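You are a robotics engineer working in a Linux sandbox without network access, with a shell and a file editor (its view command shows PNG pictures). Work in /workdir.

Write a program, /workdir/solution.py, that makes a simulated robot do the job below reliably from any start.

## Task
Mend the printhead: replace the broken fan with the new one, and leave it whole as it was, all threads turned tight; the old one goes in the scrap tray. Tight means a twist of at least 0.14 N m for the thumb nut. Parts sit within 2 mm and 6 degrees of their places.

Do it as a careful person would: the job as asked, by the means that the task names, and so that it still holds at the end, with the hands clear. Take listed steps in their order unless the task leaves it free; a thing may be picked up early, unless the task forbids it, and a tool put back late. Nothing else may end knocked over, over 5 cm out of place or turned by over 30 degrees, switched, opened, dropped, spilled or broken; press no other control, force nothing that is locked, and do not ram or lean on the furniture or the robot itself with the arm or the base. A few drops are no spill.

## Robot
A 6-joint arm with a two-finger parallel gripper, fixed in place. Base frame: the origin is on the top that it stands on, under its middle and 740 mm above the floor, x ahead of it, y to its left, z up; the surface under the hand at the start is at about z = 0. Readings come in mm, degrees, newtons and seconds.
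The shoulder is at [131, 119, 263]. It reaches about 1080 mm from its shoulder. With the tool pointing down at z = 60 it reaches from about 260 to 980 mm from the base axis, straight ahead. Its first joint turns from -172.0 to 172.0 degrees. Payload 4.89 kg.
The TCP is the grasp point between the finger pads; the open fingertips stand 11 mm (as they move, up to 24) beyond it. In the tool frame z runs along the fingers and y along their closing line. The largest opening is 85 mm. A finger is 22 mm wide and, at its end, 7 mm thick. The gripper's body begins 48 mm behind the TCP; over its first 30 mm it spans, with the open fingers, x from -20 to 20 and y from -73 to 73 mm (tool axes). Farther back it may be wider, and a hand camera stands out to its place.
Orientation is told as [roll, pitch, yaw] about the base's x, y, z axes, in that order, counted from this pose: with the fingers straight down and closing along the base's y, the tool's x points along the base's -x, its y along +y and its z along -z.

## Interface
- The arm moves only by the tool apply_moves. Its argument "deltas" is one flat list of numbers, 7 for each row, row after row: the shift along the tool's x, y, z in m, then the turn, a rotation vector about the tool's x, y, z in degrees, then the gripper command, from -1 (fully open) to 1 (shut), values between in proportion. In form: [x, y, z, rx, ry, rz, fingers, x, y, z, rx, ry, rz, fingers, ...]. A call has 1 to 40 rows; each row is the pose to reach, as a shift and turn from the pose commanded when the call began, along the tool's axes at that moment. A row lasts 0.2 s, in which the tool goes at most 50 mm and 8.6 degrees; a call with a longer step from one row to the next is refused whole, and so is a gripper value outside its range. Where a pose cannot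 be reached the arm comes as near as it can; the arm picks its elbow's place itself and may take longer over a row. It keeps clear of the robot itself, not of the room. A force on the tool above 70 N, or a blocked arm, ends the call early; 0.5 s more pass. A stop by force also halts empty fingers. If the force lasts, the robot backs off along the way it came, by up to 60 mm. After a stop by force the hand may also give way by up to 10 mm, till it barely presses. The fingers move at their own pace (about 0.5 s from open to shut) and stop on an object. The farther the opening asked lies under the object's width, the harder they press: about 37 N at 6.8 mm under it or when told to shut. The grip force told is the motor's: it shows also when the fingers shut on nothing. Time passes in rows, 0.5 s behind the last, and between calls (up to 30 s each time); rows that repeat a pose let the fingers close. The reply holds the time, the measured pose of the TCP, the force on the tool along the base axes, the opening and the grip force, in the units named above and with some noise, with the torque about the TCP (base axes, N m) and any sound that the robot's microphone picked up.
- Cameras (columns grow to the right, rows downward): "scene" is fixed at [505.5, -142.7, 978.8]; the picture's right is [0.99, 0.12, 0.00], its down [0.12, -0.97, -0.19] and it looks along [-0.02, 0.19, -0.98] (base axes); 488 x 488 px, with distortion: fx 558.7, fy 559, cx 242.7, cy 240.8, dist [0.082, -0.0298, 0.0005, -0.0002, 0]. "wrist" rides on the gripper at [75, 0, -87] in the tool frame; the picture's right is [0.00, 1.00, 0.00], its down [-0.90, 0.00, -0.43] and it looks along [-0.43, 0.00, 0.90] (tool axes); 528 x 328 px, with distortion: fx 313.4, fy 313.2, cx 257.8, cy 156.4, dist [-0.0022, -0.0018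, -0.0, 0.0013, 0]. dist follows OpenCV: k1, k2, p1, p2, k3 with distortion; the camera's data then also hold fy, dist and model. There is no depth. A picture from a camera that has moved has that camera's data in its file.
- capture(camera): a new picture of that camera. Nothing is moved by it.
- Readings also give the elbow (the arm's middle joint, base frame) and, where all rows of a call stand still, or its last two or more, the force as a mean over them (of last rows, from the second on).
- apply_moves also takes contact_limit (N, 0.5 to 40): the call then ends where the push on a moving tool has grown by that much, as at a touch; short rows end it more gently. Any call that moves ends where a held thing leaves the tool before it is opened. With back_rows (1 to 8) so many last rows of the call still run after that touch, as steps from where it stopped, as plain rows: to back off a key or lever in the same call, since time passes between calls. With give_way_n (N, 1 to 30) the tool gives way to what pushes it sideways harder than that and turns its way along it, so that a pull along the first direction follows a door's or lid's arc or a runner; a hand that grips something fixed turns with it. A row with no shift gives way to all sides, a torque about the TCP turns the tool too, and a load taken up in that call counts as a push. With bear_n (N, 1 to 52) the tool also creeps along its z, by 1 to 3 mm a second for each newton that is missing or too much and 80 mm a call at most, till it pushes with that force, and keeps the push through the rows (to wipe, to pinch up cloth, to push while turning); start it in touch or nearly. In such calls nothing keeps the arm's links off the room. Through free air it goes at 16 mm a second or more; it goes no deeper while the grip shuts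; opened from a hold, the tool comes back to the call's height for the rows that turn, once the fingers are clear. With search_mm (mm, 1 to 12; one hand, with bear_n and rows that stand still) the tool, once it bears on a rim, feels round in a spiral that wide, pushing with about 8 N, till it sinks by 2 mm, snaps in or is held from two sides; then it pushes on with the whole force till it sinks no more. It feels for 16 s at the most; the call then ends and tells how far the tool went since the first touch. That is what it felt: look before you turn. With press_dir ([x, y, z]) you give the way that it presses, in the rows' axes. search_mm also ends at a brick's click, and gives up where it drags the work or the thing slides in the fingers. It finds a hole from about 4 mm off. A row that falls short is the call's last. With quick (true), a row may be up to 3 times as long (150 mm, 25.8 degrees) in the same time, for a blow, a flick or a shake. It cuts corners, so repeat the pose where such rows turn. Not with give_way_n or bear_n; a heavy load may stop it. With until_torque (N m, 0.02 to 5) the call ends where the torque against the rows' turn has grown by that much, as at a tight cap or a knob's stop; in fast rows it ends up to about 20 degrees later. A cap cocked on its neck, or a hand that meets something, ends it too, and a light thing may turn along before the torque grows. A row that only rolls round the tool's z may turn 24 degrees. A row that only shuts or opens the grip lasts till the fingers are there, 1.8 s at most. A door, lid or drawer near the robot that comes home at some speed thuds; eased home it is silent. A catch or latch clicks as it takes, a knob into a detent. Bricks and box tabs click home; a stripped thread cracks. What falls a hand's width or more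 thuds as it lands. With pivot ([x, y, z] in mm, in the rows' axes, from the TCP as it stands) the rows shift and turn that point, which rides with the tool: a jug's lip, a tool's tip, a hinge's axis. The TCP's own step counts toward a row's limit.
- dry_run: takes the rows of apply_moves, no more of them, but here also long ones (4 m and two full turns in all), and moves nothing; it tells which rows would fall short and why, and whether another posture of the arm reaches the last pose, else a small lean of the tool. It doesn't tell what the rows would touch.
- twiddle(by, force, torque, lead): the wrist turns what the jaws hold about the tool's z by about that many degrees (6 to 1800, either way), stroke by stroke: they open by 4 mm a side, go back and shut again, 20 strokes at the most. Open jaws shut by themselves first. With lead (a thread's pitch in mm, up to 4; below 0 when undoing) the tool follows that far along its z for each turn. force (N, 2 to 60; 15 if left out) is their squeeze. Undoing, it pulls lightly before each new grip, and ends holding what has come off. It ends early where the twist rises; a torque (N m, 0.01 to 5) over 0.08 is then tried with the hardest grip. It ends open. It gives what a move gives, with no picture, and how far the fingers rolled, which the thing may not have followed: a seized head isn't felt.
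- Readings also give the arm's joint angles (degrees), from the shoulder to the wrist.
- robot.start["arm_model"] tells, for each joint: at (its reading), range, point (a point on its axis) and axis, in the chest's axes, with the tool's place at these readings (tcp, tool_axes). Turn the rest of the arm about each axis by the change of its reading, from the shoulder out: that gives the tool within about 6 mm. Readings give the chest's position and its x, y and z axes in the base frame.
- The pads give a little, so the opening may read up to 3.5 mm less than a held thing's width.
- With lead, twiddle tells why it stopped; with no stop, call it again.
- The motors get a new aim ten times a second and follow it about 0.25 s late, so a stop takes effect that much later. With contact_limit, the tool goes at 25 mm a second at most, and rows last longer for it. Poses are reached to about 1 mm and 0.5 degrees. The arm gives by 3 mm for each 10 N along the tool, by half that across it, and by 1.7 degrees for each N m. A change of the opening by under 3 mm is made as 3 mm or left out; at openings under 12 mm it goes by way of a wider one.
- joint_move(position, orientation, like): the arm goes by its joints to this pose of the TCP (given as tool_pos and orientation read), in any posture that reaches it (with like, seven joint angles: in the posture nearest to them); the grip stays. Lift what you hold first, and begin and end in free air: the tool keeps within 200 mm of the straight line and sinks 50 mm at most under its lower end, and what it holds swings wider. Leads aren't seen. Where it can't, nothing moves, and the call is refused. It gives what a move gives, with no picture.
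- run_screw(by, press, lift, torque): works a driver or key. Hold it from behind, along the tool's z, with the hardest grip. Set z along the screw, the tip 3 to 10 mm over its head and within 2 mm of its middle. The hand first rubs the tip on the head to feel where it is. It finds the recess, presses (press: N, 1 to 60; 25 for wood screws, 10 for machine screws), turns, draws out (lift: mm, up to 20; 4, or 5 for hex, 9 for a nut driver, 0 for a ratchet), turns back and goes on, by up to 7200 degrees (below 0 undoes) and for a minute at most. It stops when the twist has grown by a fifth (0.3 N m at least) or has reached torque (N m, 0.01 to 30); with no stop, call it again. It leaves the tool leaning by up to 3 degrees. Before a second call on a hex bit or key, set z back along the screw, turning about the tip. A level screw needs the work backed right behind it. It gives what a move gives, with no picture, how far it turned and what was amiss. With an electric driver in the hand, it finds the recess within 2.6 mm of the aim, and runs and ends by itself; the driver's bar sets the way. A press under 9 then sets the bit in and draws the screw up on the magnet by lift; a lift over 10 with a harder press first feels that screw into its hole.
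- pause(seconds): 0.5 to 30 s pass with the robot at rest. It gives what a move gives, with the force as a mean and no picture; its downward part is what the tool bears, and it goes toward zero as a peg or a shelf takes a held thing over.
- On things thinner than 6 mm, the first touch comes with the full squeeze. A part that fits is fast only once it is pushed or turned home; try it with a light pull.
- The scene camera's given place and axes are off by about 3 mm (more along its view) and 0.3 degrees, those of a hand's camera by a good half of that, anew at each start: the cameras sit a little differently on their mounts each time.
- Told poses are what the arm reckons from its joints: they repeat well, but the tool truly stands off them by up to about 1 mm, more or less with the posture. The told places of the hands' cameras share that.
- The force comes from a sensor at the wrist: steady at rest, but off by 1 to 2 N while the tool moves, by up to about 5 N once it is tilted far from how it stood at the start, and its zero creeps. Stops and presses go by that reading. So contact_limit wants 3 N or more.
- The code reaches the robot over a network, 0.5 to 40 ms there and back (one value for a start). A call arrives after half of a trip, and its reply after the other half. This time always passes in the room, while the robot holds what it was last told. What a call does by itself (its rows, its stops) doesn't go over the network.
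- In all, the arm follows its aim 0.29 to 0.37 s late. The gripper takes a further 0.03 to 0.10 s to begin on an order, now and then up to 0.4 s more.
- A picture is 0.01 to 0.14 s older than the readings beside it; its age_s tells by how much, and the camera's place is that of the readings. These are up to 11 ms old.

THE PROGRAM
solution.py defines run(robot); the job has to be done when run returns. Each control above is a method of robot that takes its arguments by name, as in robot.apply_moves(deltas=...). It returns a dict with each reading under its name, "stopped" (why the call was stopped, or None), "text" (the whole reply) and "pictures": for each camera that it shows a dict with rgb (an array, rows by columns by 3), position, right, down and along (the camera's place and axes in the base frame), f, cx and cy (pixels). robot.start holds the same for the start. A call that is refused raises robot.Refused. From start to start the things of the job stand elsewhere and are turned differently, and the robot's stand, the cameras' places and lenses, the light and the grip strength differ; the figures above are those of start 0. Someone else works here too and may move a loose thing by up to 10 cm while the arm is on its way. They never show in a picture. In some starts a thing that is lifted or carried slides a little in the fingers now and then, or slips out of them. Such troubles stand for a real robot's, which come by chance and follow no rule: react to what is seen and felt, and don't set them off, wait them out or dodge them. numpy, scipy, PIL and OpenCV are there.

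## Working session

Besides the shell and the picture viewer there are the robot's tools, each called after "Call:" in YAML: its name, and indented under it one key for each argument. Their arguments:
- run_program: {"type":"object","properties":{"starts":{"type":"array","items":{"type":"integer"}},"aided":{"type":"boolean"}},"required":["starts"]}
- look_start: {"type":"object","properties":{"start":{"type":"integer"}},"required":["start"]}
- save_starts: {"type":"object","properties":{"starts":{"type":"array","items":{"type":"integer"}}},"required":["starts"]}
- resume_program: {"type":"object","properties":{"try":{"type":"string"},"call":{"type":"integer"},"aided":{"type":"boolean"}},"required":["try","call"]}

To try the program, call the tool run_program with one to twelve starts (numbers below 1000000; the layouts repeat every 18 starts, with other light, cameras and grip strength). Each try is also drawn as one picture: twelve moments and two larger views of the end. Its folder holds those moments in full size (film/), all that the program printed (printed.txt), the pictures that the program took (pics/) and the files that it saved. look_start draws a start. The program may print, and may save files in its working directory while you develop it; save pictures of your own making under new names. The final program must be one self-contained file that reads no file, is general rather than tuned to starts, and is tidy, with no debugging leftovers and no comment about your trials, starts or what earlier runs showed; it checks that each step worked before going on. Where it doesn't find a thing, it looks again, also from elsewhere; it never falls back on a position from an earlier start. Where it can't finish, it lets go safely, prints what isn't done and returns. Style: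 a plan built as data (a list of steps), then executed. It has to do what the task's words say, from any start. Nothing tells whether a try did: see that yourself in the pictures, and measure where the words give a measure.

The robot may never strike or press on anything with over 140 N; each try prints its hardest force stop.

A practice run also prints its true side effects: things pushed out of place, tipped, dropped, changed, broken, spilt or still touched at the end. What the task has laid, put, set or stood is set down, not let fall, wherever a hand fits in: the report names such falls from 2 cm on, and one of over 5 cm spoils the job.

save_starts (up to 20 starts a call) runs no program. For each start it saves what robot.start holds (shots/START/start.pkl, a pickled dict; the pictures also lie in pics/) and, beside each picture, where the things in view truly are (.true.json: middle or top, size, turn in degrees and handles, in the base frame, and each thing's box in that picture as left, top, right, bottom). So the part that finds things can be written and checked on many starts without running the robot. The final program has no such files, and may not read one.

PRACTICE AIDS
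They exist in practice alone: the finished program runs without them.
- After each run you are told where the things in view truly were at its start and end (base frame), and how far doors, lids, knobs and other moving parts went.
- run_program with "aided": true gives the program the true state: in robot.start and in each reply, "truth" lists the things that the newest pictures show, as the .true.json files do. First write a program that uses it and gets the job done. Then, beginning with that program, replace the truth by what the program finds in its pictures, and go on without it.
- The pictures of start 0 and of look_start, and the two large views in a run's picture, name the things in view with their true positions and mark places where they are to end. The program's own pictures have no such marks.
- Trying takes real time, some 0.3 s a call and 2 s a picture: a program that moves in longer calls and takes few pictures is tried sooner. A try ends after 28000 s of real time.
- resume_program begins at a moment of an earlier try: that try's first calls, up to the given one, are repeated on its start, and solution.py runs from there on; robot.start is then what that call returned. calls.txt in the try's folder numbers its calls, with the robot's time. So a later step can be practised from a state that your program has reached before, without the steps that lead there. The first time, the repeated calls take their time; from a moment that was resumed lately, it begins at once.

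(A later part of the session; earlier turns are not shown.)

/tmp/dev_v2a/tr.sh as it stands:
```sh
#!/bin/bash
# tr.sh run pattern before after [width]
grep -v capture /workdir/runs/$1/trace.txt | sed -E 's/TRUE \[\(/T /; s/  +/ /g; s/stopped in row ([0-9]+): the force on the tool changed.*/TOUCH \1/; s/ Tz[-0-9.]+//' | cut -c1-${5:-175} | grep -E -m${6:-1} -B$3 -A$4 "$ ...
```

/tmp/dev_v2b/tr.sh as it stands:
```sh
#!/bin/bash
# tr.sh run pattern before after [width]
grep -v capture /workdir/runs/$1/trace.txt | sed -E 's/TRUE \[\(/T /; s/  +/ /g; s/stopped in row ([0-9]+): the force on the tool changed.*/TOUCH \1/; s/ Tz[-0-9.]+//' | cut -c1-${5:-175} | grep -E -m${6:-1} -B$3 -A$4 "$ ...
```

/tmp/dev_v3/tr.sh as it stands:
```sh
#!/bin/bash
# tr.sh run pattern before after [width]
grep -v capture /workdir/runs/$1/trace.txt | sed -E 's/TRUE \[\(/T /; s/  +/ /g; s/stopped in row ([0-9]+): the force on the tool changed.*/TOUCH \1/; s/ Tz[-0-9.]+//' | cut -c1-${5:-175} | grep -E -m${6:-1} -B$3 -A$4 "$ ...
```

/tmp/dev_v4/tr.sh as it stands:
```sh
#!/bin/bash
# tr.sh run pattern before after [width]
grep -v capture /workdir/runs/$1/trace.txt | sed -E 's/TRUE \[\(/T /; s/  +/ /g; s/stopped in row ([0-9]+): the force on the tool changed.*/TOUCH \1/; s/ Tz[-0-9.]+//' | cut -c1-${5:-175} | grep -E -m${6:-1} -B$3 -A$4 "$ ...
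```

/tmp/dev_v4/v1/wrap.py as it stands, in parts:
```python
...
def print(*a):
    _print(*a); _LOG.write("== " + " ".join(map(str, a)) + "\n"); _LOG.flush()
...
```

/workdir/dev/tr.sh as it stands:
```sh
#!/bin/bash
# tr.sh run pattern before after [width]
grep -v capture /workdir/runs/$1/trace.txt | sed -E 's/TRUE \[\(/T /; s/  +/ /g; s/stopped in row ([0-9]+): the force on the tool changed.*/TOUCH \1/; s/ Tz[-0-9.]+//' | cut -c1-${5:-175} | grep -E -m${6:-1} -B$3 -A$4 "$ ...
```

```bash
cd /workdir && cat dev/shapes.py
```

```text
from geo import *
#--
# ---------------------------------------------------------------- shapes
# A part's frame lies in its middle, z towards the face that is on top in the printhead.
# The head's frame lies on the bench under the stack, with x towards the duct's spout.

HOLES = [(20, 20), (-20, -20), (20, -20), (-20, 20)]
STUDS = HOLES[:2]
NUTS = {"nut 1": STUDS[0], "nut 2": STUDS[1]}
STUD_TOP = 91.0
ROUND, SHARP, BORE, RIM, HUB, BAR = range(6)

# For each edge point: its direction, the normals of the two faces that meet there, the way out and its sort.
Edges = namedtuple("Edges", "points along left right out sort")


def pick(edges, keep):
    return Edges(*(column[keep] for column in edges))


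def joined(many):
    return Edges(*map(np.concatenate, zip(*many)))


def carried(m, edges):
    return Edges(apply(m, edges.points), *(column @ m[:3, :3].T for column in edges[1:5]), edges.sort)


def hull_edges(hull, pitch):
    rows = []
    for face, (corners, neighbours) in enumerate(zip(hull.simplices, hull.neighbors)):
        for k, other in enumerate(neighbours):
            left, right = hull.equations[[face, other], :3]
            if other > face and left @ right < 0.9999:
                a, b = hull.points[np.delete(corners, k)]
                count = max(1, round(np.linalg.norm(b - a) / pitch))
                rows += [(a + (b - a) * (n + 0.5) / count, unit(b - a), left, right, unit(left + right),
                          SHARP if left @ right < 0.75 else ROUND) for n in range(count)]
    return Edges(*map(np.array, zip(*rows)))


def circle(radius, z, sort, middle=(0, 0), count=12):
    """A round mark on a face."""
    out, face = ring(1, count=count), np.tile((0, 0, np.sign(z)), (count, 1))
    return Edges(ring(radius, z, count, middle), np.cross(face, out), face, face, out, np.full(count, sort))


def drum(radius, top, bottom):
    return np.vstack([ring(radius, top, 36), ring(radius, bottom, 36)])


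def slab(half_x, half_y, half_z, rounding):
    corner = ring(rounding, count=12)[:4, :2] + (half_x - rounding, half_y - rounding)
    return np.array([(sx * x, sy * y, sz * half_z) for x, y in corner for sx, sy, sz in grid(*[(1, -1)] * 3)])


class Shape:
    """Convex lumps, given by their corners, with marks on their faces."""

    def __init__(self, lumps, marks=(), pitch=2.2):
        self.lumps, self.marks = lumps, marks
        self.corners = np.vstack(lumps)
        hulls = [ConvexHull(lump) for lump in lumps]
        self.planes = [hull.equations for hull in hulls]
        edges = joined([*(hull_edges(hull, pitch) for hull in hulls), *marks])
        touching = sum((edges.points @ planes[:, :3].T + planes[:, 3]).max(1) < 0.1 for planes in self.planes)
        self.edges = pick(edges, touching < 2)

    def foot(self, m):
        return apply(m, self.corners)[..., 2].min(-1)

    def seen_from(self, eye):
        """The edges that an eye at this place of the shape's frame sees, and which of them bound the shape."""
        sight = unit(eye - self.edges.points)
        seen, bounding = facing(self.edges, sight)
        for planes in self.planes:
            height = self.edges.points @ planes[:, :3].T + planes[:, 3]
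            rate = sight @ planes[:, :3].T + 1e-9
            enter = np.where(rate < 0, -height / rate, 0).max(1)
            leave = np.where(rate > 0, -height / rate, np.inf).min(1)
            seen &= (height.max(1) < 0.1) | (leave < enter)
        return pick(self.edges, seen), bounding[seen]


def facing(edges, sight):
    left, right = (sight * edges.left).sum(-1), (sight * edges.right).sum(-1)
    bounding = ((left > 0) != (right > 0)) & (edges.sort <= SHARP)
    least = np.where(edges.sort == SHARP, 0.0, 0.35)
    return np.where(edges.sort == ROUND, bounding, np.maximum(left, right) > least), bounding


def plate_marks(half_z, opening):
    return [mark for z in (half_z, -half_z) for mark in
            [circle(2.5, z, BORE, hole) for hole in HOLES] + [circle(opening, z, RIM, count=48)]]


def guard_bars():
    x, y, side, face = grid(span(7.5, 2.5), (-10.87, -3.63, 3.63, 10.87), (1, -1), (1, -1)).T
    ahead, aside, up = (np.outer(factor, axis) for factor, axis in zip((1 + 0 * x, side, face), np.eye(3)))
    return Edges(np.column_stack([x, y + 1.05 * side, 3 * face]), ahead, up, up, aside, np.full(len(x), BAR))


SPOUT = np.array([(x, side * y, z) for x, y, z in ((26.95, 16, 7), (34, 16, 7), (46, 14, -7), (26.95, 14, -7))
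                  for side in (1, -1)])
NUT = Shape([drum(10.9, 7.5, -2.5), drum(5, -2.5, -7.5)], [circle(2.4, z, BORE) for z in (7.5, -7.5)], pitch=1.6)
GUARD = Shape([slab(25, 25, 4.5, 3)], plate_marks(4.5, 16.5) + [guard_bars()])
DUCT = Shape([slab(27, 27, 7, 3), SPOUT], plate_marks(7, 16.5))
FAN = Shape([slab(25, 25, 7.5, 3.5)], plate_marks(7.5, 23) + [circle(8.7, 7.5, HUB, count=28)])
TRAY = Shape([grid((55, -55), (60, -60), (15, -15))], pitch=5)

# colour: its body's; label: that of the sticker on its top; area: the patch it makes in a picture (mm2);
# width: across the grip; period: the turn after which it is the same; seat: its middle's height in the head;
# middle: the middle of its bulk.
Kind = namedtuple("Kind", "shape colour label area width height period seat middle", defaults=[pose()])
KINDS = {
    "nut": Kind(NUT, "brass", None, (150, 1300), 22, 15, 15, 91.5, pose((0, 0, 2.5))),
    "guard": Kind(GUARD, "white", None, (350, 5000), 50, 9, 180, 79.5),
    "duct": Kind(DUCT, "teal", None, (600, 7000), 54, 14, 360, 68.0),
    "old fan": Kind(FAN, "tan", "red", (600, 5500), 50, 15, 90, 53.5),
    "new fan": Kind(FAN, "black", "green", (600, 6500), 50, 15, 90, 53.5),
    "tray": Kind(TRAY, "red", None, (4000, 26000), 110, 30, 180, 0.0),
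}
FLIP = pose(roll=180)


def kind(name):
    return KINDS["nut" if name.startswith("nut") else name]


def righted(name, m):
    """The guard is the same on both faces, so it is never upside down."""
    return m @ FLIP if name == "guard" and tilt_of(m) > 90 else m


def head_top():
    """The guard and both nuts as one shape, in the head's frame."""
    parts = [(GUARD, pose((0, 0, kind("guard").seat)))] + [(NUT, pose((*stud, kind("nut").seat))) for stud in STUDS]
    return Shape([apply(m, lump) for shape, m in parts for lump in shape.lumps],
                 [carried(m, mark) for shape, m in parts for mark in shape.marks])
```

Call:
run_program:
  starts: [89,90,91,92,93,94,95,96,97,98]

```text
start 89: the program ran to its end; ended at 1036 s after 499 calls; force stops 0; side effects: none; picture: runs/041_start89/film.png
truly, at the start (base frame, mm): new fan middle [96.0, -481.0, 8.0], turned 154.0 degrees; fan duct middle [180.0, -419.0, 68.0], turned -90.0 degrees; fan guard middle [180.0, -410.0, 79.0], turned -90.0 degrees; thumb nut middle [200.0, -430.0, 91.0], turned -90.0 degrees; thumb nut middle [160.0, -390.0, 91.0], turned -90.0 degrees; broken fan middle [180.0, -410.0, 54.0], turned -90.0 degrees; scrap tray top [274.0, -517.0, 4.0], turned 30.0 degrees; scrap tray middle [274.0, -517.0, 15.0], turned 30.0 degrees
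truly, at the end (base frame, mm): new fan middle [181.0, -410.0, 53.0], turned 180.0 degrees; fan duct middle [180.0, -420.0, 68.0], turned -90.0 degrees; fan guard middle [180.0, -410.0, 79.0], turned -90.0 degrees; thumb nut middle [200.0, -430.0, 91.0], turned 53.0 degrees; thumb nut middle [160.0, -390.0, 91.0], turned -69.0 degrees; broken fan middle [275.0, -517.0, 12.0], turned -150.0 degrees; scrap tray top [274.0, -517.0, 4.0], turned 30.0 degrees; scrap tray middle [274.0, -517.0, 15.0], turned 30.0 degrees; leaflet middle [495.0, -481.0, 133.0], turned -92.0 degrees
fit the guard: the guard is not where it was
done: inspect the printhead

start 90: the program ran to its end; ended at 1116 s after 509 calls; force stops 0; side effects: none; picture: runs/041_start90/film.png
truly, at the start (base frame, mm): new fan middle [582.0, 179.0, 8.0], turned -107.0 degrees; fan duct middle [470.0, 130.0, 68.0], turned 0.0 degrees; fan guard middle [460.0, 130.0, 79.0], turned 0.0 degrees; thumb nut middle [480.0, 150.0, 91.0], turned 0.0 degrees; thumb nut middle [440.0, 110.0, 91.0], turned 0.0 degrees; broken fan middle [460.0, 130.0, 54.0], turned 0.0 degrees; scrap tray top [644.0, 32.0, 4.0], turned 138.0 degrees; leaflet middle [385.0, 369.0, 133.0], turned 9.0 degrees; thing middle [20.0, 424.0, 83.0], turned 180.0 degrees
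truly, at the end (base frame, mm): new fan middle [460.0, 130.0, 53.0], turned -90.0 degrees; fan duct middle [470.0, 130.0, 68.0], turned 0.0 degrees; fan guard middle [460.0, 130.0, 79.0], turned 0.0 degrees; thumb nut middle [480.0, 150.0, 91.0], turned 53.0 degrees; thumb nut middle [440.0, 110.0, 91.0], turned 41.0 degrees; broken fan middle [643.0, 32.0, 12.0], turned -42.0 degrees; scrap tray top [644.0, 32.0, 4.0], turned 138.0 degrees; leaflet middle [385.0, 369.0, 133.0], turned 9.0 degrees; scrap tray middle [644.0, 32.0, 15.0], turned 138.0 degrees
undo the first nut: the part slipped out of the fingers
done: inspect the printhead

start 91: the program ran to its end; ended at 1034 s after 405 calls; force stops 0; side effects: none; picture: runs/041_start91/film.png
truly, at the start (base frame, mm): new fan middle [373.0, 279.0, 8.0], turned -33.0 degrees; fan duct middle [420.0, 130.0, 68.0], turned 0.0 degrees; fan guard middle [410.0, 130.0, 79.0], turned 0.0 degrees; thumb nut middle [430.0, 150.0, 91.0], turned 0.0 degrees; thumb nut middle [390.0, 110.0, 91.0], turned 0.0 degrees; broken fan middle [410.0, 130.0, 54.0], turned 0.0 degrees; scrap tray top [632.0, 158.0, 4.0], turned 70.0 degrees; leaflet middle [482.0, 446.0, 133.0], turned 5.0 degrees; scrap tray middle [632.0, 158.0, 15.0], turned 70.0 degrees
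truly, at the end (base frame, mm): new fan middle [410.0, 130.0, 53.0], turned -180.0 degrees; fan duct middle [420.0, 130.0, 68.0], turned 0.0 degrees; fan guard middle [410.0, 130.0, 79.0], turned 0.0 degrees; thumb nut middle [430.0, 150.0, 91.0], turned 10.0 degrees; thumb nut middle [390.0, 110.0, 91.0], turned 20.0 degrees; broken fan middle [632.0, 160.0, 12.0], turned 70.0 degrees; scrap tray top [632.0, 158.0, 4.0], turned 70.0 degrees; scrap tray middle [632.0, 158.0, 15.0], turned 70.0 degrees; leaflet middle [482.0, 446.0, 133.0], turned 5.0 degrees
done: inspect the printhead

start 92: the program ran to its end; ended at 1016 s after 531 calls; force stops 0; side effects: none; picture: runs/041_start92/film.png
truly, at the start (base frame, mm): new fan middle [64.0, -517.0, 8.0], turned -40.0 degrees; fan duct middle [180.0, -469.0, 68.0], turned -90.0 degrees; fan guard middle [180.0, -460.0, 79.0], turned -90.0 degrees; thumb nut middle [200.0, -480.0, 91.0], turned -90.0 degrees; thumb nut middle [160.0, -440.0, 91.0], turned -90.0 degrees; broken fan middle [180.0, -460.0, 54.0], turned -90.0 degrees; scrap tray top [166.0, -688.0, 4.0], turned -6.0 degrees; leaflet middle [414.0, -479.0, 133.0], turned -99.0 degrees
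truly, at the end (base frame, mm): new fan middle [180.0, -460.0, 53.0], turned 0.0 degrees; fan duct middle [180.0, -470.0, 68.0], turned -90.0 degrees; fan guard middle [180.0, -460.0, 79.0], turned -90.0 degrees; thumb nut middle [200.0, -480.0, 91.0], turned -34.0 degrees; thumb nut middle [160.0, -440.0, 91.0], turned -57.0 degrees; broken fan middle [168.0, -688.0, 12.0], turned -6.0 degrees; scrap tray top [166.0, -688.0, 4.0], turned -6.0 degrees; leaflet middle [414.0, -479.0, 133.0], turned -99.0 degrees; scrap tray middle [166.0, -688.0, 15.0], turned -6.0 degrees
done: inspect the printhead

start 93: the program ran to its end; ended at 1046 s after 367 calls; force stops 0; side effects: none; picture: runs/041_start93/film.png
truly, at the start (base frame, mm): new fan middle [303.0, 674.0, 8.0], turned -111.0 degrees; fan duct middle [180.0, 780.0, 68.0], turned -90.0 degrees; fan guard middle [180.0, 790.0, 79.0], turned -90.0 degrees; thumb nut middle [200.0, 770.0, 91.0], turned -90.0 degrees; thumb nut middle [160.0, 810.0, 91.0], turned -90.0 degrees; broken fan middle [180.0, 790.0, 54.0], turned -90.0 degrees; scrap tray top [108.0, 581.0, 4.0], turned 18.0 degrees; scrap tray middle [108.0, 581.0, 15.0], turned 18.0 degrees
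truly, at the end (base frame, mm): new fan middle [180.0, 790.0, 53.0], turned -90.0 degrees; fan duct middle [180.0, 781.0, 68.0], turned -90.0 degrees; fan guard middle [180.0, 790.0, 79.0], turned -90.0 degrees; thumb nut middle [200.0, 770.0, 91.0], turned -72.0 degrees; thumb nut middle [160.0, 810.0, 91.0], turned 42.0 degrees; broken fan middle [110.0, 582.0, 12.0], turned -162.0 degrees; scrap tray top [108.0, 581.0, 4.0], turned 18.0 degrees; scrap tray middle [108.0, 581.0, 15.0], turned 18.0 degrees; leaflet middle [501.0, 841.0, 133.0], turned -80.0 degrees
done: inspect the printhead

start 94: the program ran to its end; ended at 1107 s after 441 calls; force stops 0; side effects: head scrap was pushed out of place; picture: runs/041_start94/film.png
truly, at the start (base frame, mm): new fan middle [641.0, 158.0, 8.0], turned -104.0 degrees; fan duct middle [520.0, 80.0, 68.0], turned 0.0 degrees; fan guard middle [510.0, 80.0, 79.0], turned 0.0 degrees; thumb nut middle [530.0, 100.0, 91.0], turned 0.0 degrees; thumb nut middle [490.0, 60.0, 91.0], turned 0.0 degrees; broken fan middle [510.0, 80.0, 54.0], turned 0.0 degrees; scrap tray top [722.0, 31.0, 4.0], turned 171.0 degrees; leaflet middle [500.0, 333.0, 133.0], turned -1.0 degrees; scrap tray middle [722.0, 31.0, 15.0], turned 171.0 degrees
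truly, at the end (base frame, mm): new fan middle [510.0, 80.0, 53.0], turned -90.0 degrees; fan duct middle [520.0, 80.0, 68.0], turned 0.0 degrees; fan guard middle [510.0, 80.0, 79.0], turned 0.0 degrees; thumb nut middle [530.0, 100.0, 91.0], turned 5.0 degrees; thumb nut middle [490.0, 60.0, 91.0], turned 23.0 degrees; broken fan middle [801.0, 13.0, 12.0], turned -9.0 degrees; scrap tray top [801.0, 13.0, 4.0], turned 171.0 degrees; leaflet middle [500.0, 333.0, 133.0], turned -1.0 degrees; scrap tray middle [801.0, 13.0, 15.0], turned 171.0 degrees
put the broken fan in the scrap tray: the tray is not where it was
done: inspect the printhead

start 95: the program ran to its end; ended at 1160 s after 655 calls; force stops 0; side effects: none; picture: runs/041_start95/film.png
truly, at the start (base frame, mm): new fan middle [165.0, -540.0, 8.0], turned -83.0 degrees; fan duct middle [180.0, -419.0, 68.0], turned -90.0 degrees; fan guard middle [180.0, -410.0, 79.0], turned -90.0 degrees; thumb nut middle [200.0, -430.0, 91.0], turned -90.0 degrees; thumb nut middle [160.0, -390.0, 91.0], turned -90.0 degrees; broken fan middle [180.0, -410.0, 54.0], turned -90.0 degrees; scrap tray top [185.0, -670.0, 4.0], turned -90.0 degrees
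truly, at the end (base frame, mm): new fan middle [180.0, -410.0, 53.0], turned 90.0 degrees; fan duct middle [180.0, -420.0, 68.0], turned -90.0 degrees; fan guard middle [180.0, -410.0, 79.0], turned -90.0 degrees; thumb nut middle [200.0, -430.0, 91.0], turned -77.0 degrees; thumb nut middle [160.0, -390.0, 91.0], turned -80.0 degrees; broken fan middle [185.0, -671.0, 12.0], turned -90.0 degrees; scrap tray top [185.0, -670.0, 4.0], turned -90.0 degrees; leaflet middle [479.0, -449.0, 133.0], turned -84.0 degrees; scrap tray middle [185.0, -670.0, 15.0], turned -90.0 degrees
fit the new fan: the part slipped out of the fingers
fit the guard: the part slipped out of the fingers
done: inspect the printhead

start 96: the program ran to its end; ended at 998 s after 395 calls; force stops 0; side effects: none; picture: runs/041_start96/film.png
truly, at the start (base frame, mm): new fan middle [467.0, -314.0, 8.0], turned 53.0 degrees; fan duct middle [353.0, -311.0, 68.0], turned -45.0 degrees; fan guard middle [346.0, -304.0, 79.0], turned -45.0 degrees; thumb nut middle [375.0, -304.0, 91.0], turned -45.0 degrees; thumb nut middle [318.0, -304.0, 91.0], turned -45.0 degrees; broken fan middle [346.0, -304.0, 54.0], turned -45.0 degrees; scrap tray top [433.0, -455.0, 4.0], turned 69.0 degrees; leaflet middle [603.0, -144.0, 133.0], turned -37.0 degrees
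truly, at the end (base frame, mm): new fan middle [347.0, -304.0, 53.0], turned 45.0 degrees; fan duct middle [353.0, -311.0, 68.0], turned -45.0 degrees; fan guard middle [346.0, -304.0, 79.0], turned -45.0 degrees; thumb nut middle [375.0, -304.0, 91.0], turned 109.0 degrees; thumb nut middle [318.0, -304.0, 91.0], turned -31.0 degrees; broken fan middle [432.0, -455.0, 12.0], turned -111.0 degrees; scrap tray top [433.0, -455.0, 4.0], turned 69.0 degrees; scrap tray middle [433.0, -455.0, 15.0], turned 69.0 degrees; leaflet middle [603.0, -144.0, 133.0], turned -37.0 degrees
done: inspect the printhead

start 97: the program ran to its end; ended at 1084 s after 438 calls; force stops 0; side effects: none; picture: runs/041_start97/film.png
truly, at the start (base frame, mm): new fan middle [546.0, -333.0, 8.0], turned 45.0 degrees; fan duct middle [495.0, -240.0, 68.0], turned -45.0 degrees; fan guard middle [488.0, -233.0, 79.0], turned -45.0 degrees; thumb nut middle [516.0, -233.0, 91.0], turned -45.0 degrees; thumb nut middle [460.0, -233.0, 91.0], turned -45.0 degrees; broken fan middle [488.0, -233.0, 54.0], turned -45.0 degrees; scrap tray top [675.0, -414.0, 4.0], turned -45.0 degrees; leaflet middle [714.0, -145.0, 133.0], turned -49.0 degrees; thing middle [385.0, 286.0, 83.0], turned 135.0 degrees
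truly, at the end (base frame, mm): new fan middle [488.0, -234.0, 53.0], turned 45.0 degrees; fan duct middle [495.0, -241.0, 68.0], turned -45.0 degrees; fan guard middle [488.0, -234.0, 79.0], turned -45.0 degrees; thumb nut middle [516.0, -233.0, 91.0], turned 61.0 degrees; thumb nut middle [460.0, -233.0, 91.0], turned -9.0 degrees; broken fan middle [675.0, -414.0, 12.0], turned -44.0 degrees; scrap tray top [675.0, -414.0, 4.0], turned -45.0 degrees; leaflet middle [714.0, -145.0, 133.0], turned -49.0 degrees; scrap tray middle [675.0, -414.0, 15.0], turned -45.0 degrees
fit the duct: the duct is not where it was
done: inspect the printhead

start 98: the program ran to its end; ended at 1012 s after 383 calls; force stops 0; side effects: none; picture: runs/041_start98/film.png
truly, at the start (base frame, mm): new fan middle [634.0, 139.0, 8.0], turned -128.0 degrees; fan duct middle [520.0, 80.0, 68.0], turned 0.0 degrees; fan guard middle [510.0, 80.0, 79.0], turned 0.0 degrees; thumb nut middle [530.0, 100.0, 91.0], turned 0.0 degrees; thumb nut middle [490.0, 60.0, 91.0], turned 0.0 degrees; broken fan middle [510.0, 80.0, 54.0], turned 0.0 degrees; scrap tray top [770.0, 85.0, 4.0], turned 0.0 degrees
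truly, at the end (base frame, mm): new fan middle [510.0, 80.0, 53.0], turned -90.0 degrees; fan duct middle [520.0, 80.0, 68.0], turned 0.0 degrees; fan guard middle [510.0, 80.0, 79.0], turned 0.0 degrees; thumb nut middle [530.0, 100.0, 91.0], turned 16.0 degrees; thumb nut middle [490.0, 60.0, 91.0], turned 23.0 degrees; broken fan middle [771.0, 85.0, 12.0], turned 0.0 degrees; scrap tray top [770.0, 85.0, 4.0], turned 0.0 degrees; leaflet middle [600.0, 383.0, 133.0], turned 5.0 degrees; scrap tray middle [770.0, 85.0, 15.0], turned 0.0 degrees
done: inspect the printhead
```

```bash
cd /workdir && cat runs/041_start94/printed.txt | tail -20; grep -n "tray" runs/041_start94/trace.txt; dev/tr.sh 041_start94 "the tray is not where" 30 60 | cut -c1-230
```

```text
put the broken fan in the scrap tray: the tray is not where it was
done: inspect the printhead
47:   # identify tray [721.56  30.07  14.43] yaw -9.3 tilt 0.1 merit 0.85
48:== done: find the scrap tray
193:   # confirm tray [724.52  22.09  14.7 ] yaw -18.2 tilt 0.0 merit 0.03
194:== put the broken fan in the scrap tray: the tray is not where it was
220:   # identify tray [800.09  11.91  14.52] yaw -9.6 tilt 0.1 merit 0.92
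236:   # confirm tray [799.8   12.14  14.47] yaw -9.7 tilt 0.0 merit 0.74
244:== done: put the broken fan in the scrap tray
 # grasp duct [ 0. 0. 15.92 0. 0. 0. ] 54 0.46 1.24
194 apply [2] t492.1 [389.3, 140.2, 64.4] [-0.2, 0.1, 0.0] F[-1.0, 0.5, -0.6] w68.0 f0.1 j7 1.2 
196 apply [12] t495.2 [509.4, 80.0, 134.7] [-0.5, 0.2, 0.0] F[-0.4, 0.1, 0.0] w68.0 f0.1 j7 -6.7 
197 apply [5, 6] t496.9 [509.1, 79.9, 121.8] [-0.1, -0.2, -0.5] F[-0.6, -0.4, 0.3] w67.7 f0.1 j7 -6.4 
 # confirm duct [509.21 79.57 68.07] yaw -0.2 tilt 0.2 merit 0.96
199 apply [10, 7] t499.8 [509.7, 79.9, 84.0] [0.2, 0.2, -0.5] F[-0.3, 0.3, 0.3] w67.7 f0.1 j7 -6.6 
200 apply [3] t501.2 [509.7, 79.9, 84.2] [0.2, 0.1, -0.2] F[-0.2, 0.3, 0.5] w54.1 f40.8 j7 -6.9 
 # held duct [509.2 79.63 68.19] yaw -0.3 tilt 0.2 merit 0.85 [ -0.47 -0.33 -16.01 -0.01 -0.12 -0.05]
202 apply [9, 14] t503.9 [509.8, 80.0, 117.8] [0.2, 0.1, -0.2] F[-1.0, -0.5, -0.1] w54.1 f40.3 j7 -6.9 
 # spot [570.03 -50.1 22.7 ] 2.39
208 apply [20] t508.8 [569.9, -50.3, 58.1] [0.2, 0.1, -0.2] F[-0.6, 0.5, -0.5] w54.1 f41.2 j7 -20.7 
209 apply [8, 6] t511.1 [569.9, -50.3, 33.1] [-0.2, -0.1, -0.2] F[-0.7, 0.3, 0.5] w54.1 f40.7 j7 -20.6 
 # held duct [569.08 -50.54 17.42] yaw -0.2 tilt 0.3 merit 0.90 [ -0.85 -0.19 -15.68 0.04 -0.1 -0.03]
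211 apply [15, 4] t513.8 [569.8, -50.1, 23.2] [0.1, 0.1, -0.1] F[-0.9, 0.0, 1.1] w54.1 f40.8 j7 -20.7 TOUCH 10
212 apply [2] t515.1 [569.8, -50.1, 23.1] [0.1, 0.1, -0.1] F[-0.7, 0.2, 0.9] w67.7 f0.1 j7 -20.7 
213 apply [6] t516.9 [570.0, -50.5, 63.1] [0.1, 0.1, -0.1] F[-0.6, 0.3, -0.1] w67.7 f0.0 j7 -20.7 
 # confirm duct [569.54 -50.45 6.87] yaw -0.2 tilt 0.0 merit 0.96
== done: take the duct off
 # grasp old fan [ 0. 0. 16.3 0. 0. 0. ] 50 0.42 1.26
216 apply [2] t518.5 [570.0, -50.5, 63.1] [0.1, 0.1, -0.1] F[-0.7, 0.3, -0.3] w63.6 f0.1 j7 -20.7 
218 apply [12] t521.5 [510.4, 80.1, 134.8] [0.1, 0.1, -0.1] F[-0.9, -0.1, -0.2] w63.6 f0.0 j7 -6.8 
219 apply [5, 6] t523.2 [509.5, 79.3, 121.8] [0.1, 0.1, -0.1] F[-0.9, 0.0, 0.6] w63.6 f0.1 j7 -6.9 
 # confirm old fan [508.81 79.43 54.26] yaw -0.1 tilt 0.4 merit 0.85
221 apply [13, 7] t526.7 [509.1, 79.4, 70.1] [-0.2, -0.1, -0.5] F[-0.9, 0.2, 0.6] w63.6 f0.0 j7 -6.5 
222 apply [3] t528.2 [509.1, 79.5, 70.2] [-0.1, -0.1, -0.5] F[-0.4, -0.1, 0.3] w50.0 f41.0 j7 -6.5 
 # held old fan [508.81 79.27 53.97] yaw -0.4 tilt 0.2 merit 0.80 [ -0.31 -0.21 -16.23 0.3 -0.02 0.05]
224 apply [12, 14] t531.5 [508.9, 79.7, 118.4] [-0.2, -0.1, -0.5] F[-0.7, 0.4, -0.7] w50.0 f40.9 j7 -6.5 
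227 apply [27] t537.6 [721.6, 30.4, 61.9] [-0.4, -0.1, -9.2] F[-1.0, 0.1, 0.0] w50.0 f40.5 j7 0.3 
 # held old fan [721.6 30.04 38.37] yaw -9.4 tilt 1.7 merit 0.83 [ 0.02 -0.19 -23.53 0.03 1.77 -0.21]
 # confirm tray [724.52 22.09 14.7 ] yaw -18.2 tilt 0.0 merit 0.03
== put the broken fan in the scrap tray: the tray is not where it was
 # held old fan [721.62 30.06 38.34] yaw -9.4 tilt 1.7 merit 0.88 [ 0.03 -0.17 -23.56 -0.01 1.71 -0.21]
 # spot [618.82 39.85 30.75] 3.81
237 apply [16] t542.2 [619.7, 40.1, 66.7] [0.2, -1.5, -9.2] F[-0.5, 0.2, 0.1] w50.0 f41.2 j7 -0.6 
238 apply [8, 6] t544.5 [618.2, 39.2, 40.7] [-0.1, -1.8, -9.2] F[-0.6, 0.3, 0.3] w50.0 f40.8 j7 -0.5 
 # held old fan [618.82 38.76 17.06] yaw -9.4 tilt 0.2 merit 0.75 [ -0.06 -0.29 -23.65 -0.04 1.86 -0.19]
240 apply [14, 4] t547.0 [619.0, 39.5, 31.3] [-0.1, -1.8, -9.2] F[-0.6, 0.0, 0.0] w50.0 f40.8 j7 -0.5 TOUCH 8
241 apply [2] t548.2 [619.0, 39.5, 31.3] [-0.1, -1.8, -9.2] F[-1.0, 0.1, 0.2] w63.9 f0.1 j7 -0.5 
242 apply [6] t550.1 [617.2, 40.5, 71.0] [-0.1, -1.8, -9.2] F[-0.8, 0.1, -0.7] w63.9 f0.0 j7 -0.5 
 # confirm old fan [620.05 39.23 7.53] yaw -9.4 tilt 0.0 merit 0.91
244 apply [2] t551.6 [617.2, 40.5, 71.0] [-0.1, -1.8, -9.2] F[-1.0, 0.3, -0.2] w85.3 f0.1 j7 -0.5 
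247 apply [23] t556.9 [721.1, 29.3, 230.0] [0.0, -0.1, 110.9] F[-0.5, 0.7, -0.6] w85.3 f0.1 j7 -120.1 
251 apply [21] t561.9 [721.8, 30.0, 229.8] [-0.1, 0.0, -9.1] F[-0.7, 0.7, 0.2] w85.3 f0.1 j7 0.0 
255 apply [21] t566.9 [721.9, 30.0, 229.5] [0.0, -0.1, -128.7] F[-0.5, 0.5, -0.2] w85.3 f0.1 j7 119.7 
259 apply [8] t569.3 [796.9, 13.1, 199.6] [0.1, 0.3, -129.5] F[-0.6, -0.3, -0.2] w85.3 f0.0 j7 120.0 
263 apply [21] t574.3 [797.3, 12.8, 199.7] [0.1, 0.1, -9.9] F[-1.0, -0.2, 0.0] w85.3 f0.1 j7 0.4 
267 apply [21] t579.4 [797.6, 12.5, 199.4] [0.2, 0.0, 110.7] F[-0.7, 0.3, 0.0] w85.3 f0.0 j7 -120.1 
 # identify tray [800.09 11.91 14.52] yaw -9.6 tilt 0.1 merit 0.92
 # grasp old fan [ 0. 0. 16.3 0. 0. 0. ] 50 0.42 0.47
270 apply [2] t581.5 [797.6, 12.5, 199.5] [0.2, 0.0, 110.7] F[-0.3, 0.1, -0.2] w64.3 f0.1 j7 -120.1 
272 apply [22] t586.6 [620.3, 38.9, 94.7] [-0.1, -0.3, -9.1] F[-0.5, -0.3, 0.9] w64.3 f0.1 j7 -0.6 
273 apply [9, 6] t589.0 [620.1, 39.5, 59.9] [-0.1, -0.2, -9.6] F[-0.8, 0.6, 0.3] w64.3 f0.0 j7 -0.1 
 # confirm old fan [619.73 39.23 7.52] yaw -9.4 tilt 0.0 merit 0.90
275 apply [10, 7] t591.9 [619.7, 39.1, 24.3] [0.2, 0.2, -9.6] F[-0.8, 0.2, 0.2] w64.3 f0.1 j7 -0.3 
276 apply [3] t593.4 [619.8, 39.1, 24.4] [0.2, 0.1, -9.7] F[-0.9, 0.2, 3.0] w50.0 f40.5 j7 -0.2 
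 # held old fan [619.7 38.86 7.64] yaw -9.4 tilt 0.1 merit 0.88 [ -0.03 -0.32 -16.76 -0.11 -0.15 0.3 ]
278 apply [2, 14] t594.7 [619.8, 39.1, 31.8] [0.2, 0.1, -9.6] F[-0.6, -0.7, -0.4] w50.0 f41.1 j7 -0.3 
281 apply [25] t600.4 [800.0, 12.9, 61.3] [0.2, 0.1, -9.6] F[-1.1, -0.3, -0.1] w50.0 f40.5 j7 0.1 
 # held old fan [799.9 12.51 44.77] yaw -9.5 tilt 0.2 merit 0.91 [ -0.01 -0.46 -16.53 -0.08 -0.2 0.1 ]
 # confirm tray [799.8 12.14 14.47] yaw -9.7 tilt 0.0 merit 0.74
284 apply [1] t601.6 [800.6, 12.4, 62.0] [-0.1, 0.4, -9.2] F[-0.9, -0.2, -1.0] w50.0 f40.8 j7 -0.2 
285 apply [7, 5] t603.7 [800.3, 11.9, 35.8] [-0.1, 0.3, -9.3] F[-0.6, -0.1, 0.0] w50.0 f40.5 j7 -0.2 
286 apply [13, 4] t605.9 [800.5, 12.0, 28.3] [0.1, 0.1, -9.3] F[-0.1, 0.0, 1.1] w50.0 f41.3 j7 -0.2 TOUCH 9
287 apply [2] t607.2 [800.5, 12.0, 28.3] [0.1, 0.1, -9.3] F[-0.4, 0.4, 0.2] w58.8 f0.1 j7 -0.2 
288 apply [7] t609.2 [800.2, 12.8, 68.4] [0.1, 0.1, -9.3] F[-0.3, 0.5, 0.2] w58.8 f0.1 j7 -0.2 
 # confirm old fan [800.37 11.77 12.29] yaw -9.2 tilt 0.1 merit 0.89
== done: put the broken fan in the scrap tray
 # grasp new fan [ 0. 0. 16.3 0. 0. 0. ] 50 0.42 0.47
291 apply [2] t610.9 [800.2, 12.8, 68.3] [0.1, 0.1, -9.3] F[-0.4, 0.3, -0.2] w63.6 f0.0 j7 -0.2 
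293 apply [16] t614.8 [640.4, 157.3, 94.0] [-0.1, 0.0, -14.4] F[-0.3, 0.2, 0.4] w63.6 f0.0 j7 16.7 
294 apply [9, 6] t617.3 [640.7, 157.3, 59.1] [-0.1, 0.0, -14.4] F[-0.7, 0.0, 0.2] w63.6 f0.1 j7 16.7 
 # confirm new fan [640.22 157.08 7.33] yaw -14.1 tilt 0.0 merit 0.90
296 apply [9, 7] t620.0 [640.2, 156.7, 23.2] [-0.1, 0.0, -13.9] F[0.0, -0.2, 0.7] w63.6 f0.0 j7 16.2 
297 apply [3] t621.5 [640.2, 156.7, 23.3] [-0.1, 0.0, -13.9] F[0.1, 0.3, 0.5] w50.0 f40.9 j7 16.2 
 # held new fan [640.12 156.35 7.16] yaw -14.1 tilt 0.6 merit 0.80 [ 0.01 -0.33 -16.14 0.13 -0.61 -0.21]
299 apply [2, 14] t622.7 [639.9, 156.8, 31.5] [-0.1, 0.0, -13.9] F[-0.7, -0.3, -0.1] w50.0 f41.0 j7 16.2 
301 apply [22] t627.8 [510.4, 79.7, 120.8] [-0.1, 0.4, 0.2] F[-0.2, 0.2, 0.1] w50.0 f40.8 j7 -7.2 
 # held new fan [510.22 79.35 104.56] yaw 0.1 tilt 0.2 merit 0.77 [ -0.06 -0.33 -16.24 0.13 -0.58 -0.14]
303 apply [2] t629.1 [510.1, 79.5, 117.7] [-0.1, 0.4, 0.2] F[-0.1, -0.1, 0.0] w50.0 f40.7 j7 -7.2 
304 apply [2] t630.2 [509.6, 80.4, 117.4] [0.0, 1.1, -0.3] F[0.0, -0.1, 0.1] w50.0 f41.1 j7 -6.6 
305 apply [2] t631.2 [509.7, 79.3, 117.6] [-0.1, 0.4, -0.3] F[-1.0, 0.1, 0.0] w50.0 f40.3 j7 -6.7 
306 apply [2] t632.3 [508.9, 80.2, 117.3] [-0.1, 0.4, 0.2] F[-0.8, -0.4, 0.1] w50.0 f41.1 j7 -7.1 
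307 apply [2] t633.4 [509.9, 80.2, 116.9] [-0.3, 0.7, -0.2] F[-1.0, -0.1, -0.1] w50.0 f40.5 j7 -6.6 
 # held new fan [510.12 79.69 100.69] yaw -0.4 tilt 0.2 merit 0.79 [ 0.42 -0.42 -16.21 0.08 -0.63 -0.15]
309 apply [2] t634.7 [509.6, 79.5, 117.7] [-0.3, 0.7, -0.2] F[-1.0, -0.4, -0.1] w50.0 f40.8 j7 -6.7 
310 apply [2] t635.8 [509.4, 80.4, 117.4] [0.0, 0.3, 0.4] F[-0.8, 0.1, -0.2] w50.0 f41.1 j7 -7.3 
311 apply [2] t636.8 [509.5, 80.4, 117.2] [0.0, 1.0, -0.1] F[-1.0, -0.7, -0.7] w50.0 f41.1 j7 -6.8 
312 apply [2] t637.9 [508.6, 79.4, 117.2] [0.0, 0.3, -0.2] F[-0.6, -0.1, -0.3] w50.0 f40.8 j7 -6.9 
313 apply [2] t639.0 [509.4, 80.0, 118.2] [0.0, 1.0, -0.1] F[-0.5, -0.1, -0.2] w50.0 f41.0 j7 -6.8 
 # held new fan [509.55 79.86 102.11] yaw -0.3 tilt 0.5 merit 0.76 [ 0.43 -0.14 -16.08 0.21 -0.6 -0.17]
315 apply [26, 7] t645.2 [509.8, 80.1, 69.8] [0.0, 0.7, -0.2] F[-0.3, -0.2, 1.4] w50.0 f40.7 j7 -6.8 TOUCH 26
```

View /workdir/runs/041_start94/film.png

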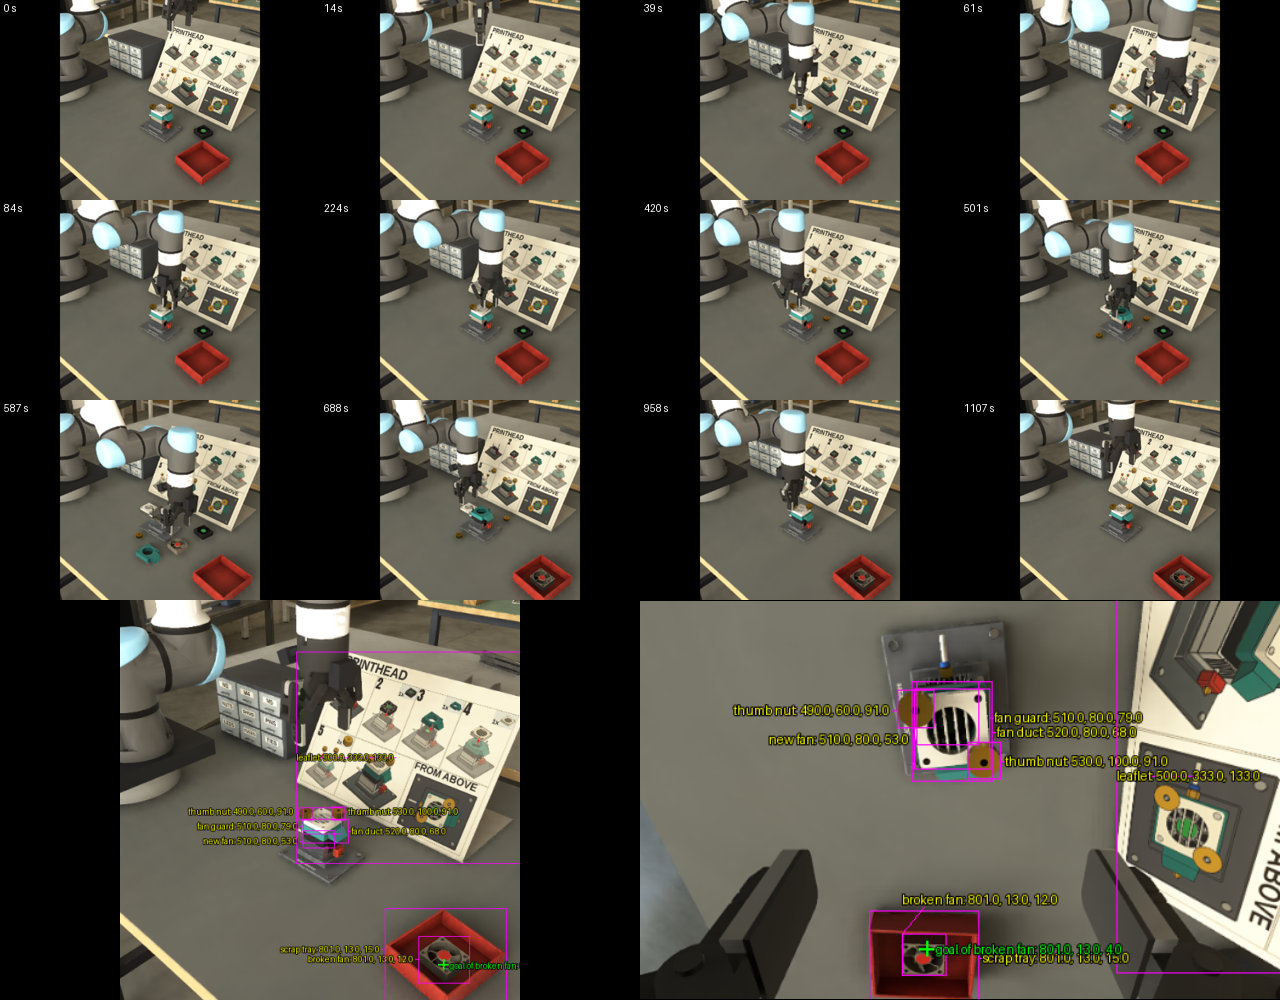

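```bash
cd /workdir && cat dev/slides.py; cat > /tmp/sl.py <<'E'
import glob,re,numpy as np
rows=[]
for f in sorted(glob.glob('/workdir/runs/*/trace.txt')):
    run=int(f.split('/')[-2][:3])
    if run<15: continue
    prev=None;first=None
    for l in open(f):
        if l.startswith('   # grasp') or l.startswith('==') or 'twidd' in l[:14]: prev=first=None
        m=re.match(r'   # held (.*?) \[.*merit ([\d.]+) \[(.*?)\]',l)
        if m and float(m[2])>0.6:
            v=np.array(m[3].split(),float)
            if prev is not None and prev[0]==m[1]:
                d=v-prev[1]
                if np.abs(d[:3]).max()>1.5 or abs(d[4])>3: rows.append((abs(d[2])+ (25 if 'nut' not in m[1] else 11)*abs(np.sin(np.radians(d[4]))),f.split('/')[-2],m[1],d.round(1)))
            prev=(m[1],v)
rows.sort(key=lambda r:-r[0])
print(len(rows))
for r in rows[:40]: print(round(r[0],1),*r[1:])
E
python3 /tmp/sl.py
```

```text
import re,glob,sys,numpy as np
from scipy.spatial.transform import Rotation as R
for f in sorted(sum((glob.glob(f'/workdir/runs/{p}_start*/trace.txt') for p in sys.argv[1:]),[])):
    first=None; out=[]; n=0
    for l in open(f):
        if '# grasp' in l or ' twidd' in l: first=None
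        if 'slipped' in l: out.append('SLIP '+l[3:25].strip())
        m=re.search(r'# held (.+?) \[.*merit ([\d.]+) \[(.*?)\]',l)
        if m and 'nut' not in m[1]:
            v=np.array(m[3].split(),float); r=R.from_rotvec(v[3:],degrees=True)
            if first is not None:
                d=v[:3]-first[0][:3]; dr=(r*first[1].inv()).as_rotvec(degrees=True)
                if np.abs(d).max()>1.0 or np.abs(dr).max()>1.5: out.append(f'{m[1]} d{d.round(1)} r{dr.round(1)}')
            first=(v,r)
    print(f.split('/')[-2],out)
194
22.3 017_start25 new fan [ -2.2  -0.4 -12.6  -0.7  22.9  -0. ]
18.2 035_start84 new fan [  6.3  -0.6   8.7  -0.2 -22.5  -0.3]
17.0 032_start76 new fan [  6.2  -0.5   7.3  -0.3 -22.7   0.2]
16.8 035_start88 new fan [-5.6  0.9 -7.  -0.3 23.   0.4]
15.3 035_start88 new fan [  7.   -0.5   7.6  18.3 -17.9  -6. ]
15.1 032_start75 guard [ 16.5  -0.3 -14.7   0.5  -0.9  -0.1]
14.9 035_start84 duct [ -7.4  -0.1  -9.1   2.4 -13.4   1.3]
14.0 032_start62 guard [-23.6  -2.7 -11.5   4.8   5.6  -3.4]
13.2 032_start79 new fan [ -2.2  -0.6 -12.8 -23.2   0.8  11.4]
12.4 032_start79 new fan [ -2.   -0.8 -12.4  23.1  -0.1 -10.3]
12.2 032_start79 guard [ -7.3  -0.4  -4.7  18.5 -17.6  -1.8]
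11.2 034_start83 nut 2 [-1.000e-01  0.000e+00 -2.000e-01 -3.476e+02 -9.310e+01 -8.000e-01]
11.1 017_start29 nut 2 [ 2.000e-01  2.000e-01 -1.000e-01  3.477e+02  9.320e+01  9.000e-01]
11.1 034_start83 nut 2 [-3.000e-01  1.000e-01 -1.000e-01 -3.477e+02 -9.320e+01 -4.000e-01]
10.9 034_start83 nut 2 [-2.000e-01  1.000e-01 -3.000e-01  2.545e+02  2.545e+02 -2.000e-01]
9.7 032_start79 guard [19.8  1.6 -9.5  0.3 -0.4  0.2]
9.4 039_start54 old fan [-5.6  0.2 -8.4 -0.1  2.1 -0.2]
8.4 034_start83 nut 2 [ 1.000e-01 -1.000e-01  3.000e-01  3.568e+02  4.700e+01  0.000e+00]
8.2 034_start83 nut 2 [-1.000e-01 -4.000e-01  2.000e-01  3.569e+02  4.700e+01  8.000e-01]
8.1 041_start94 old fan [ 0.3  0.  -7.3 -0.3  1.8 -0.3]
7.7 034_start83 nut 2 [-2.000e-01  5.000e-01 -3.000e-01  3.325e+02  1.377e+02 -1.000e-01]
7.1 016_start11 new fan [-1.1  0.3 -6.7 -0.6 -1.   0.1]
6.7 015_start5 nut 2 [ 2.3 -0.  -6.6 -0.7 -0.5  0.6]
6.6 032_start79 new fan [ 3.  -0.8 -6.4  0.5  0.6  0.5]
6.4 032_start75 guard [ 6.3  0.2 -6.4  0.8  0.  -0.4]
6.1 032_start79 guard [-9.9 -1.2 -6.1 -4.8  0.   2.4]
6.1 015_start5 nut 2 [  5.   -0.2  -2.4   5.2 -19.6   0.9]
6.0 041_start93 old fan [ 1.2 -0.5 -5.5  2.7  1.2  0.1]
6.0 030_start62 old fan [ 0.3 -0.1 -5.9 -0.3 -0.2 -0.2]
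5.8 015_start5 nut 2 [  4.   -0.   -2.2  -1.7 -19.5  -1.7]
5.8 015_start5 nut 2 [  4.4   0.   -2.1   7.8 -19.9   1.1]
5.8 034_start83 nut 1 [-0.2  1.3 -5.7  0.1 -0.2  0. ]
5.7 032_start62 guard [25.9  2.3  3.6 -5.4 -4.6  1.9]
5.2 024_start50 duct [-0.6 -0.5 -3.5 -0.4  3.9  0.1]
5.1 039_start57 nut 2 [-1.9 -0.2  4.1 44.  -5.2  6.1]
5.0 032_start75 guard [-0.4  0.4 -5.  -1.1  0.1  0.1]
4.9 032_start62 guard [ 2.2  1.1 -4.8 -0.3  0.1 -0.4]
4.8 033_start76 new fan [ 3.1 -0.8 -2.3 -1.   5.7 -0.1]
4.8 020_start25 duct [-0.3 -0.2 -2.9  0.2  4.4 -0.3]
4.7 015_start5 nut 2 [  3.6  -0.1  -2.6  -0.2 -11.1  -0.7]
```

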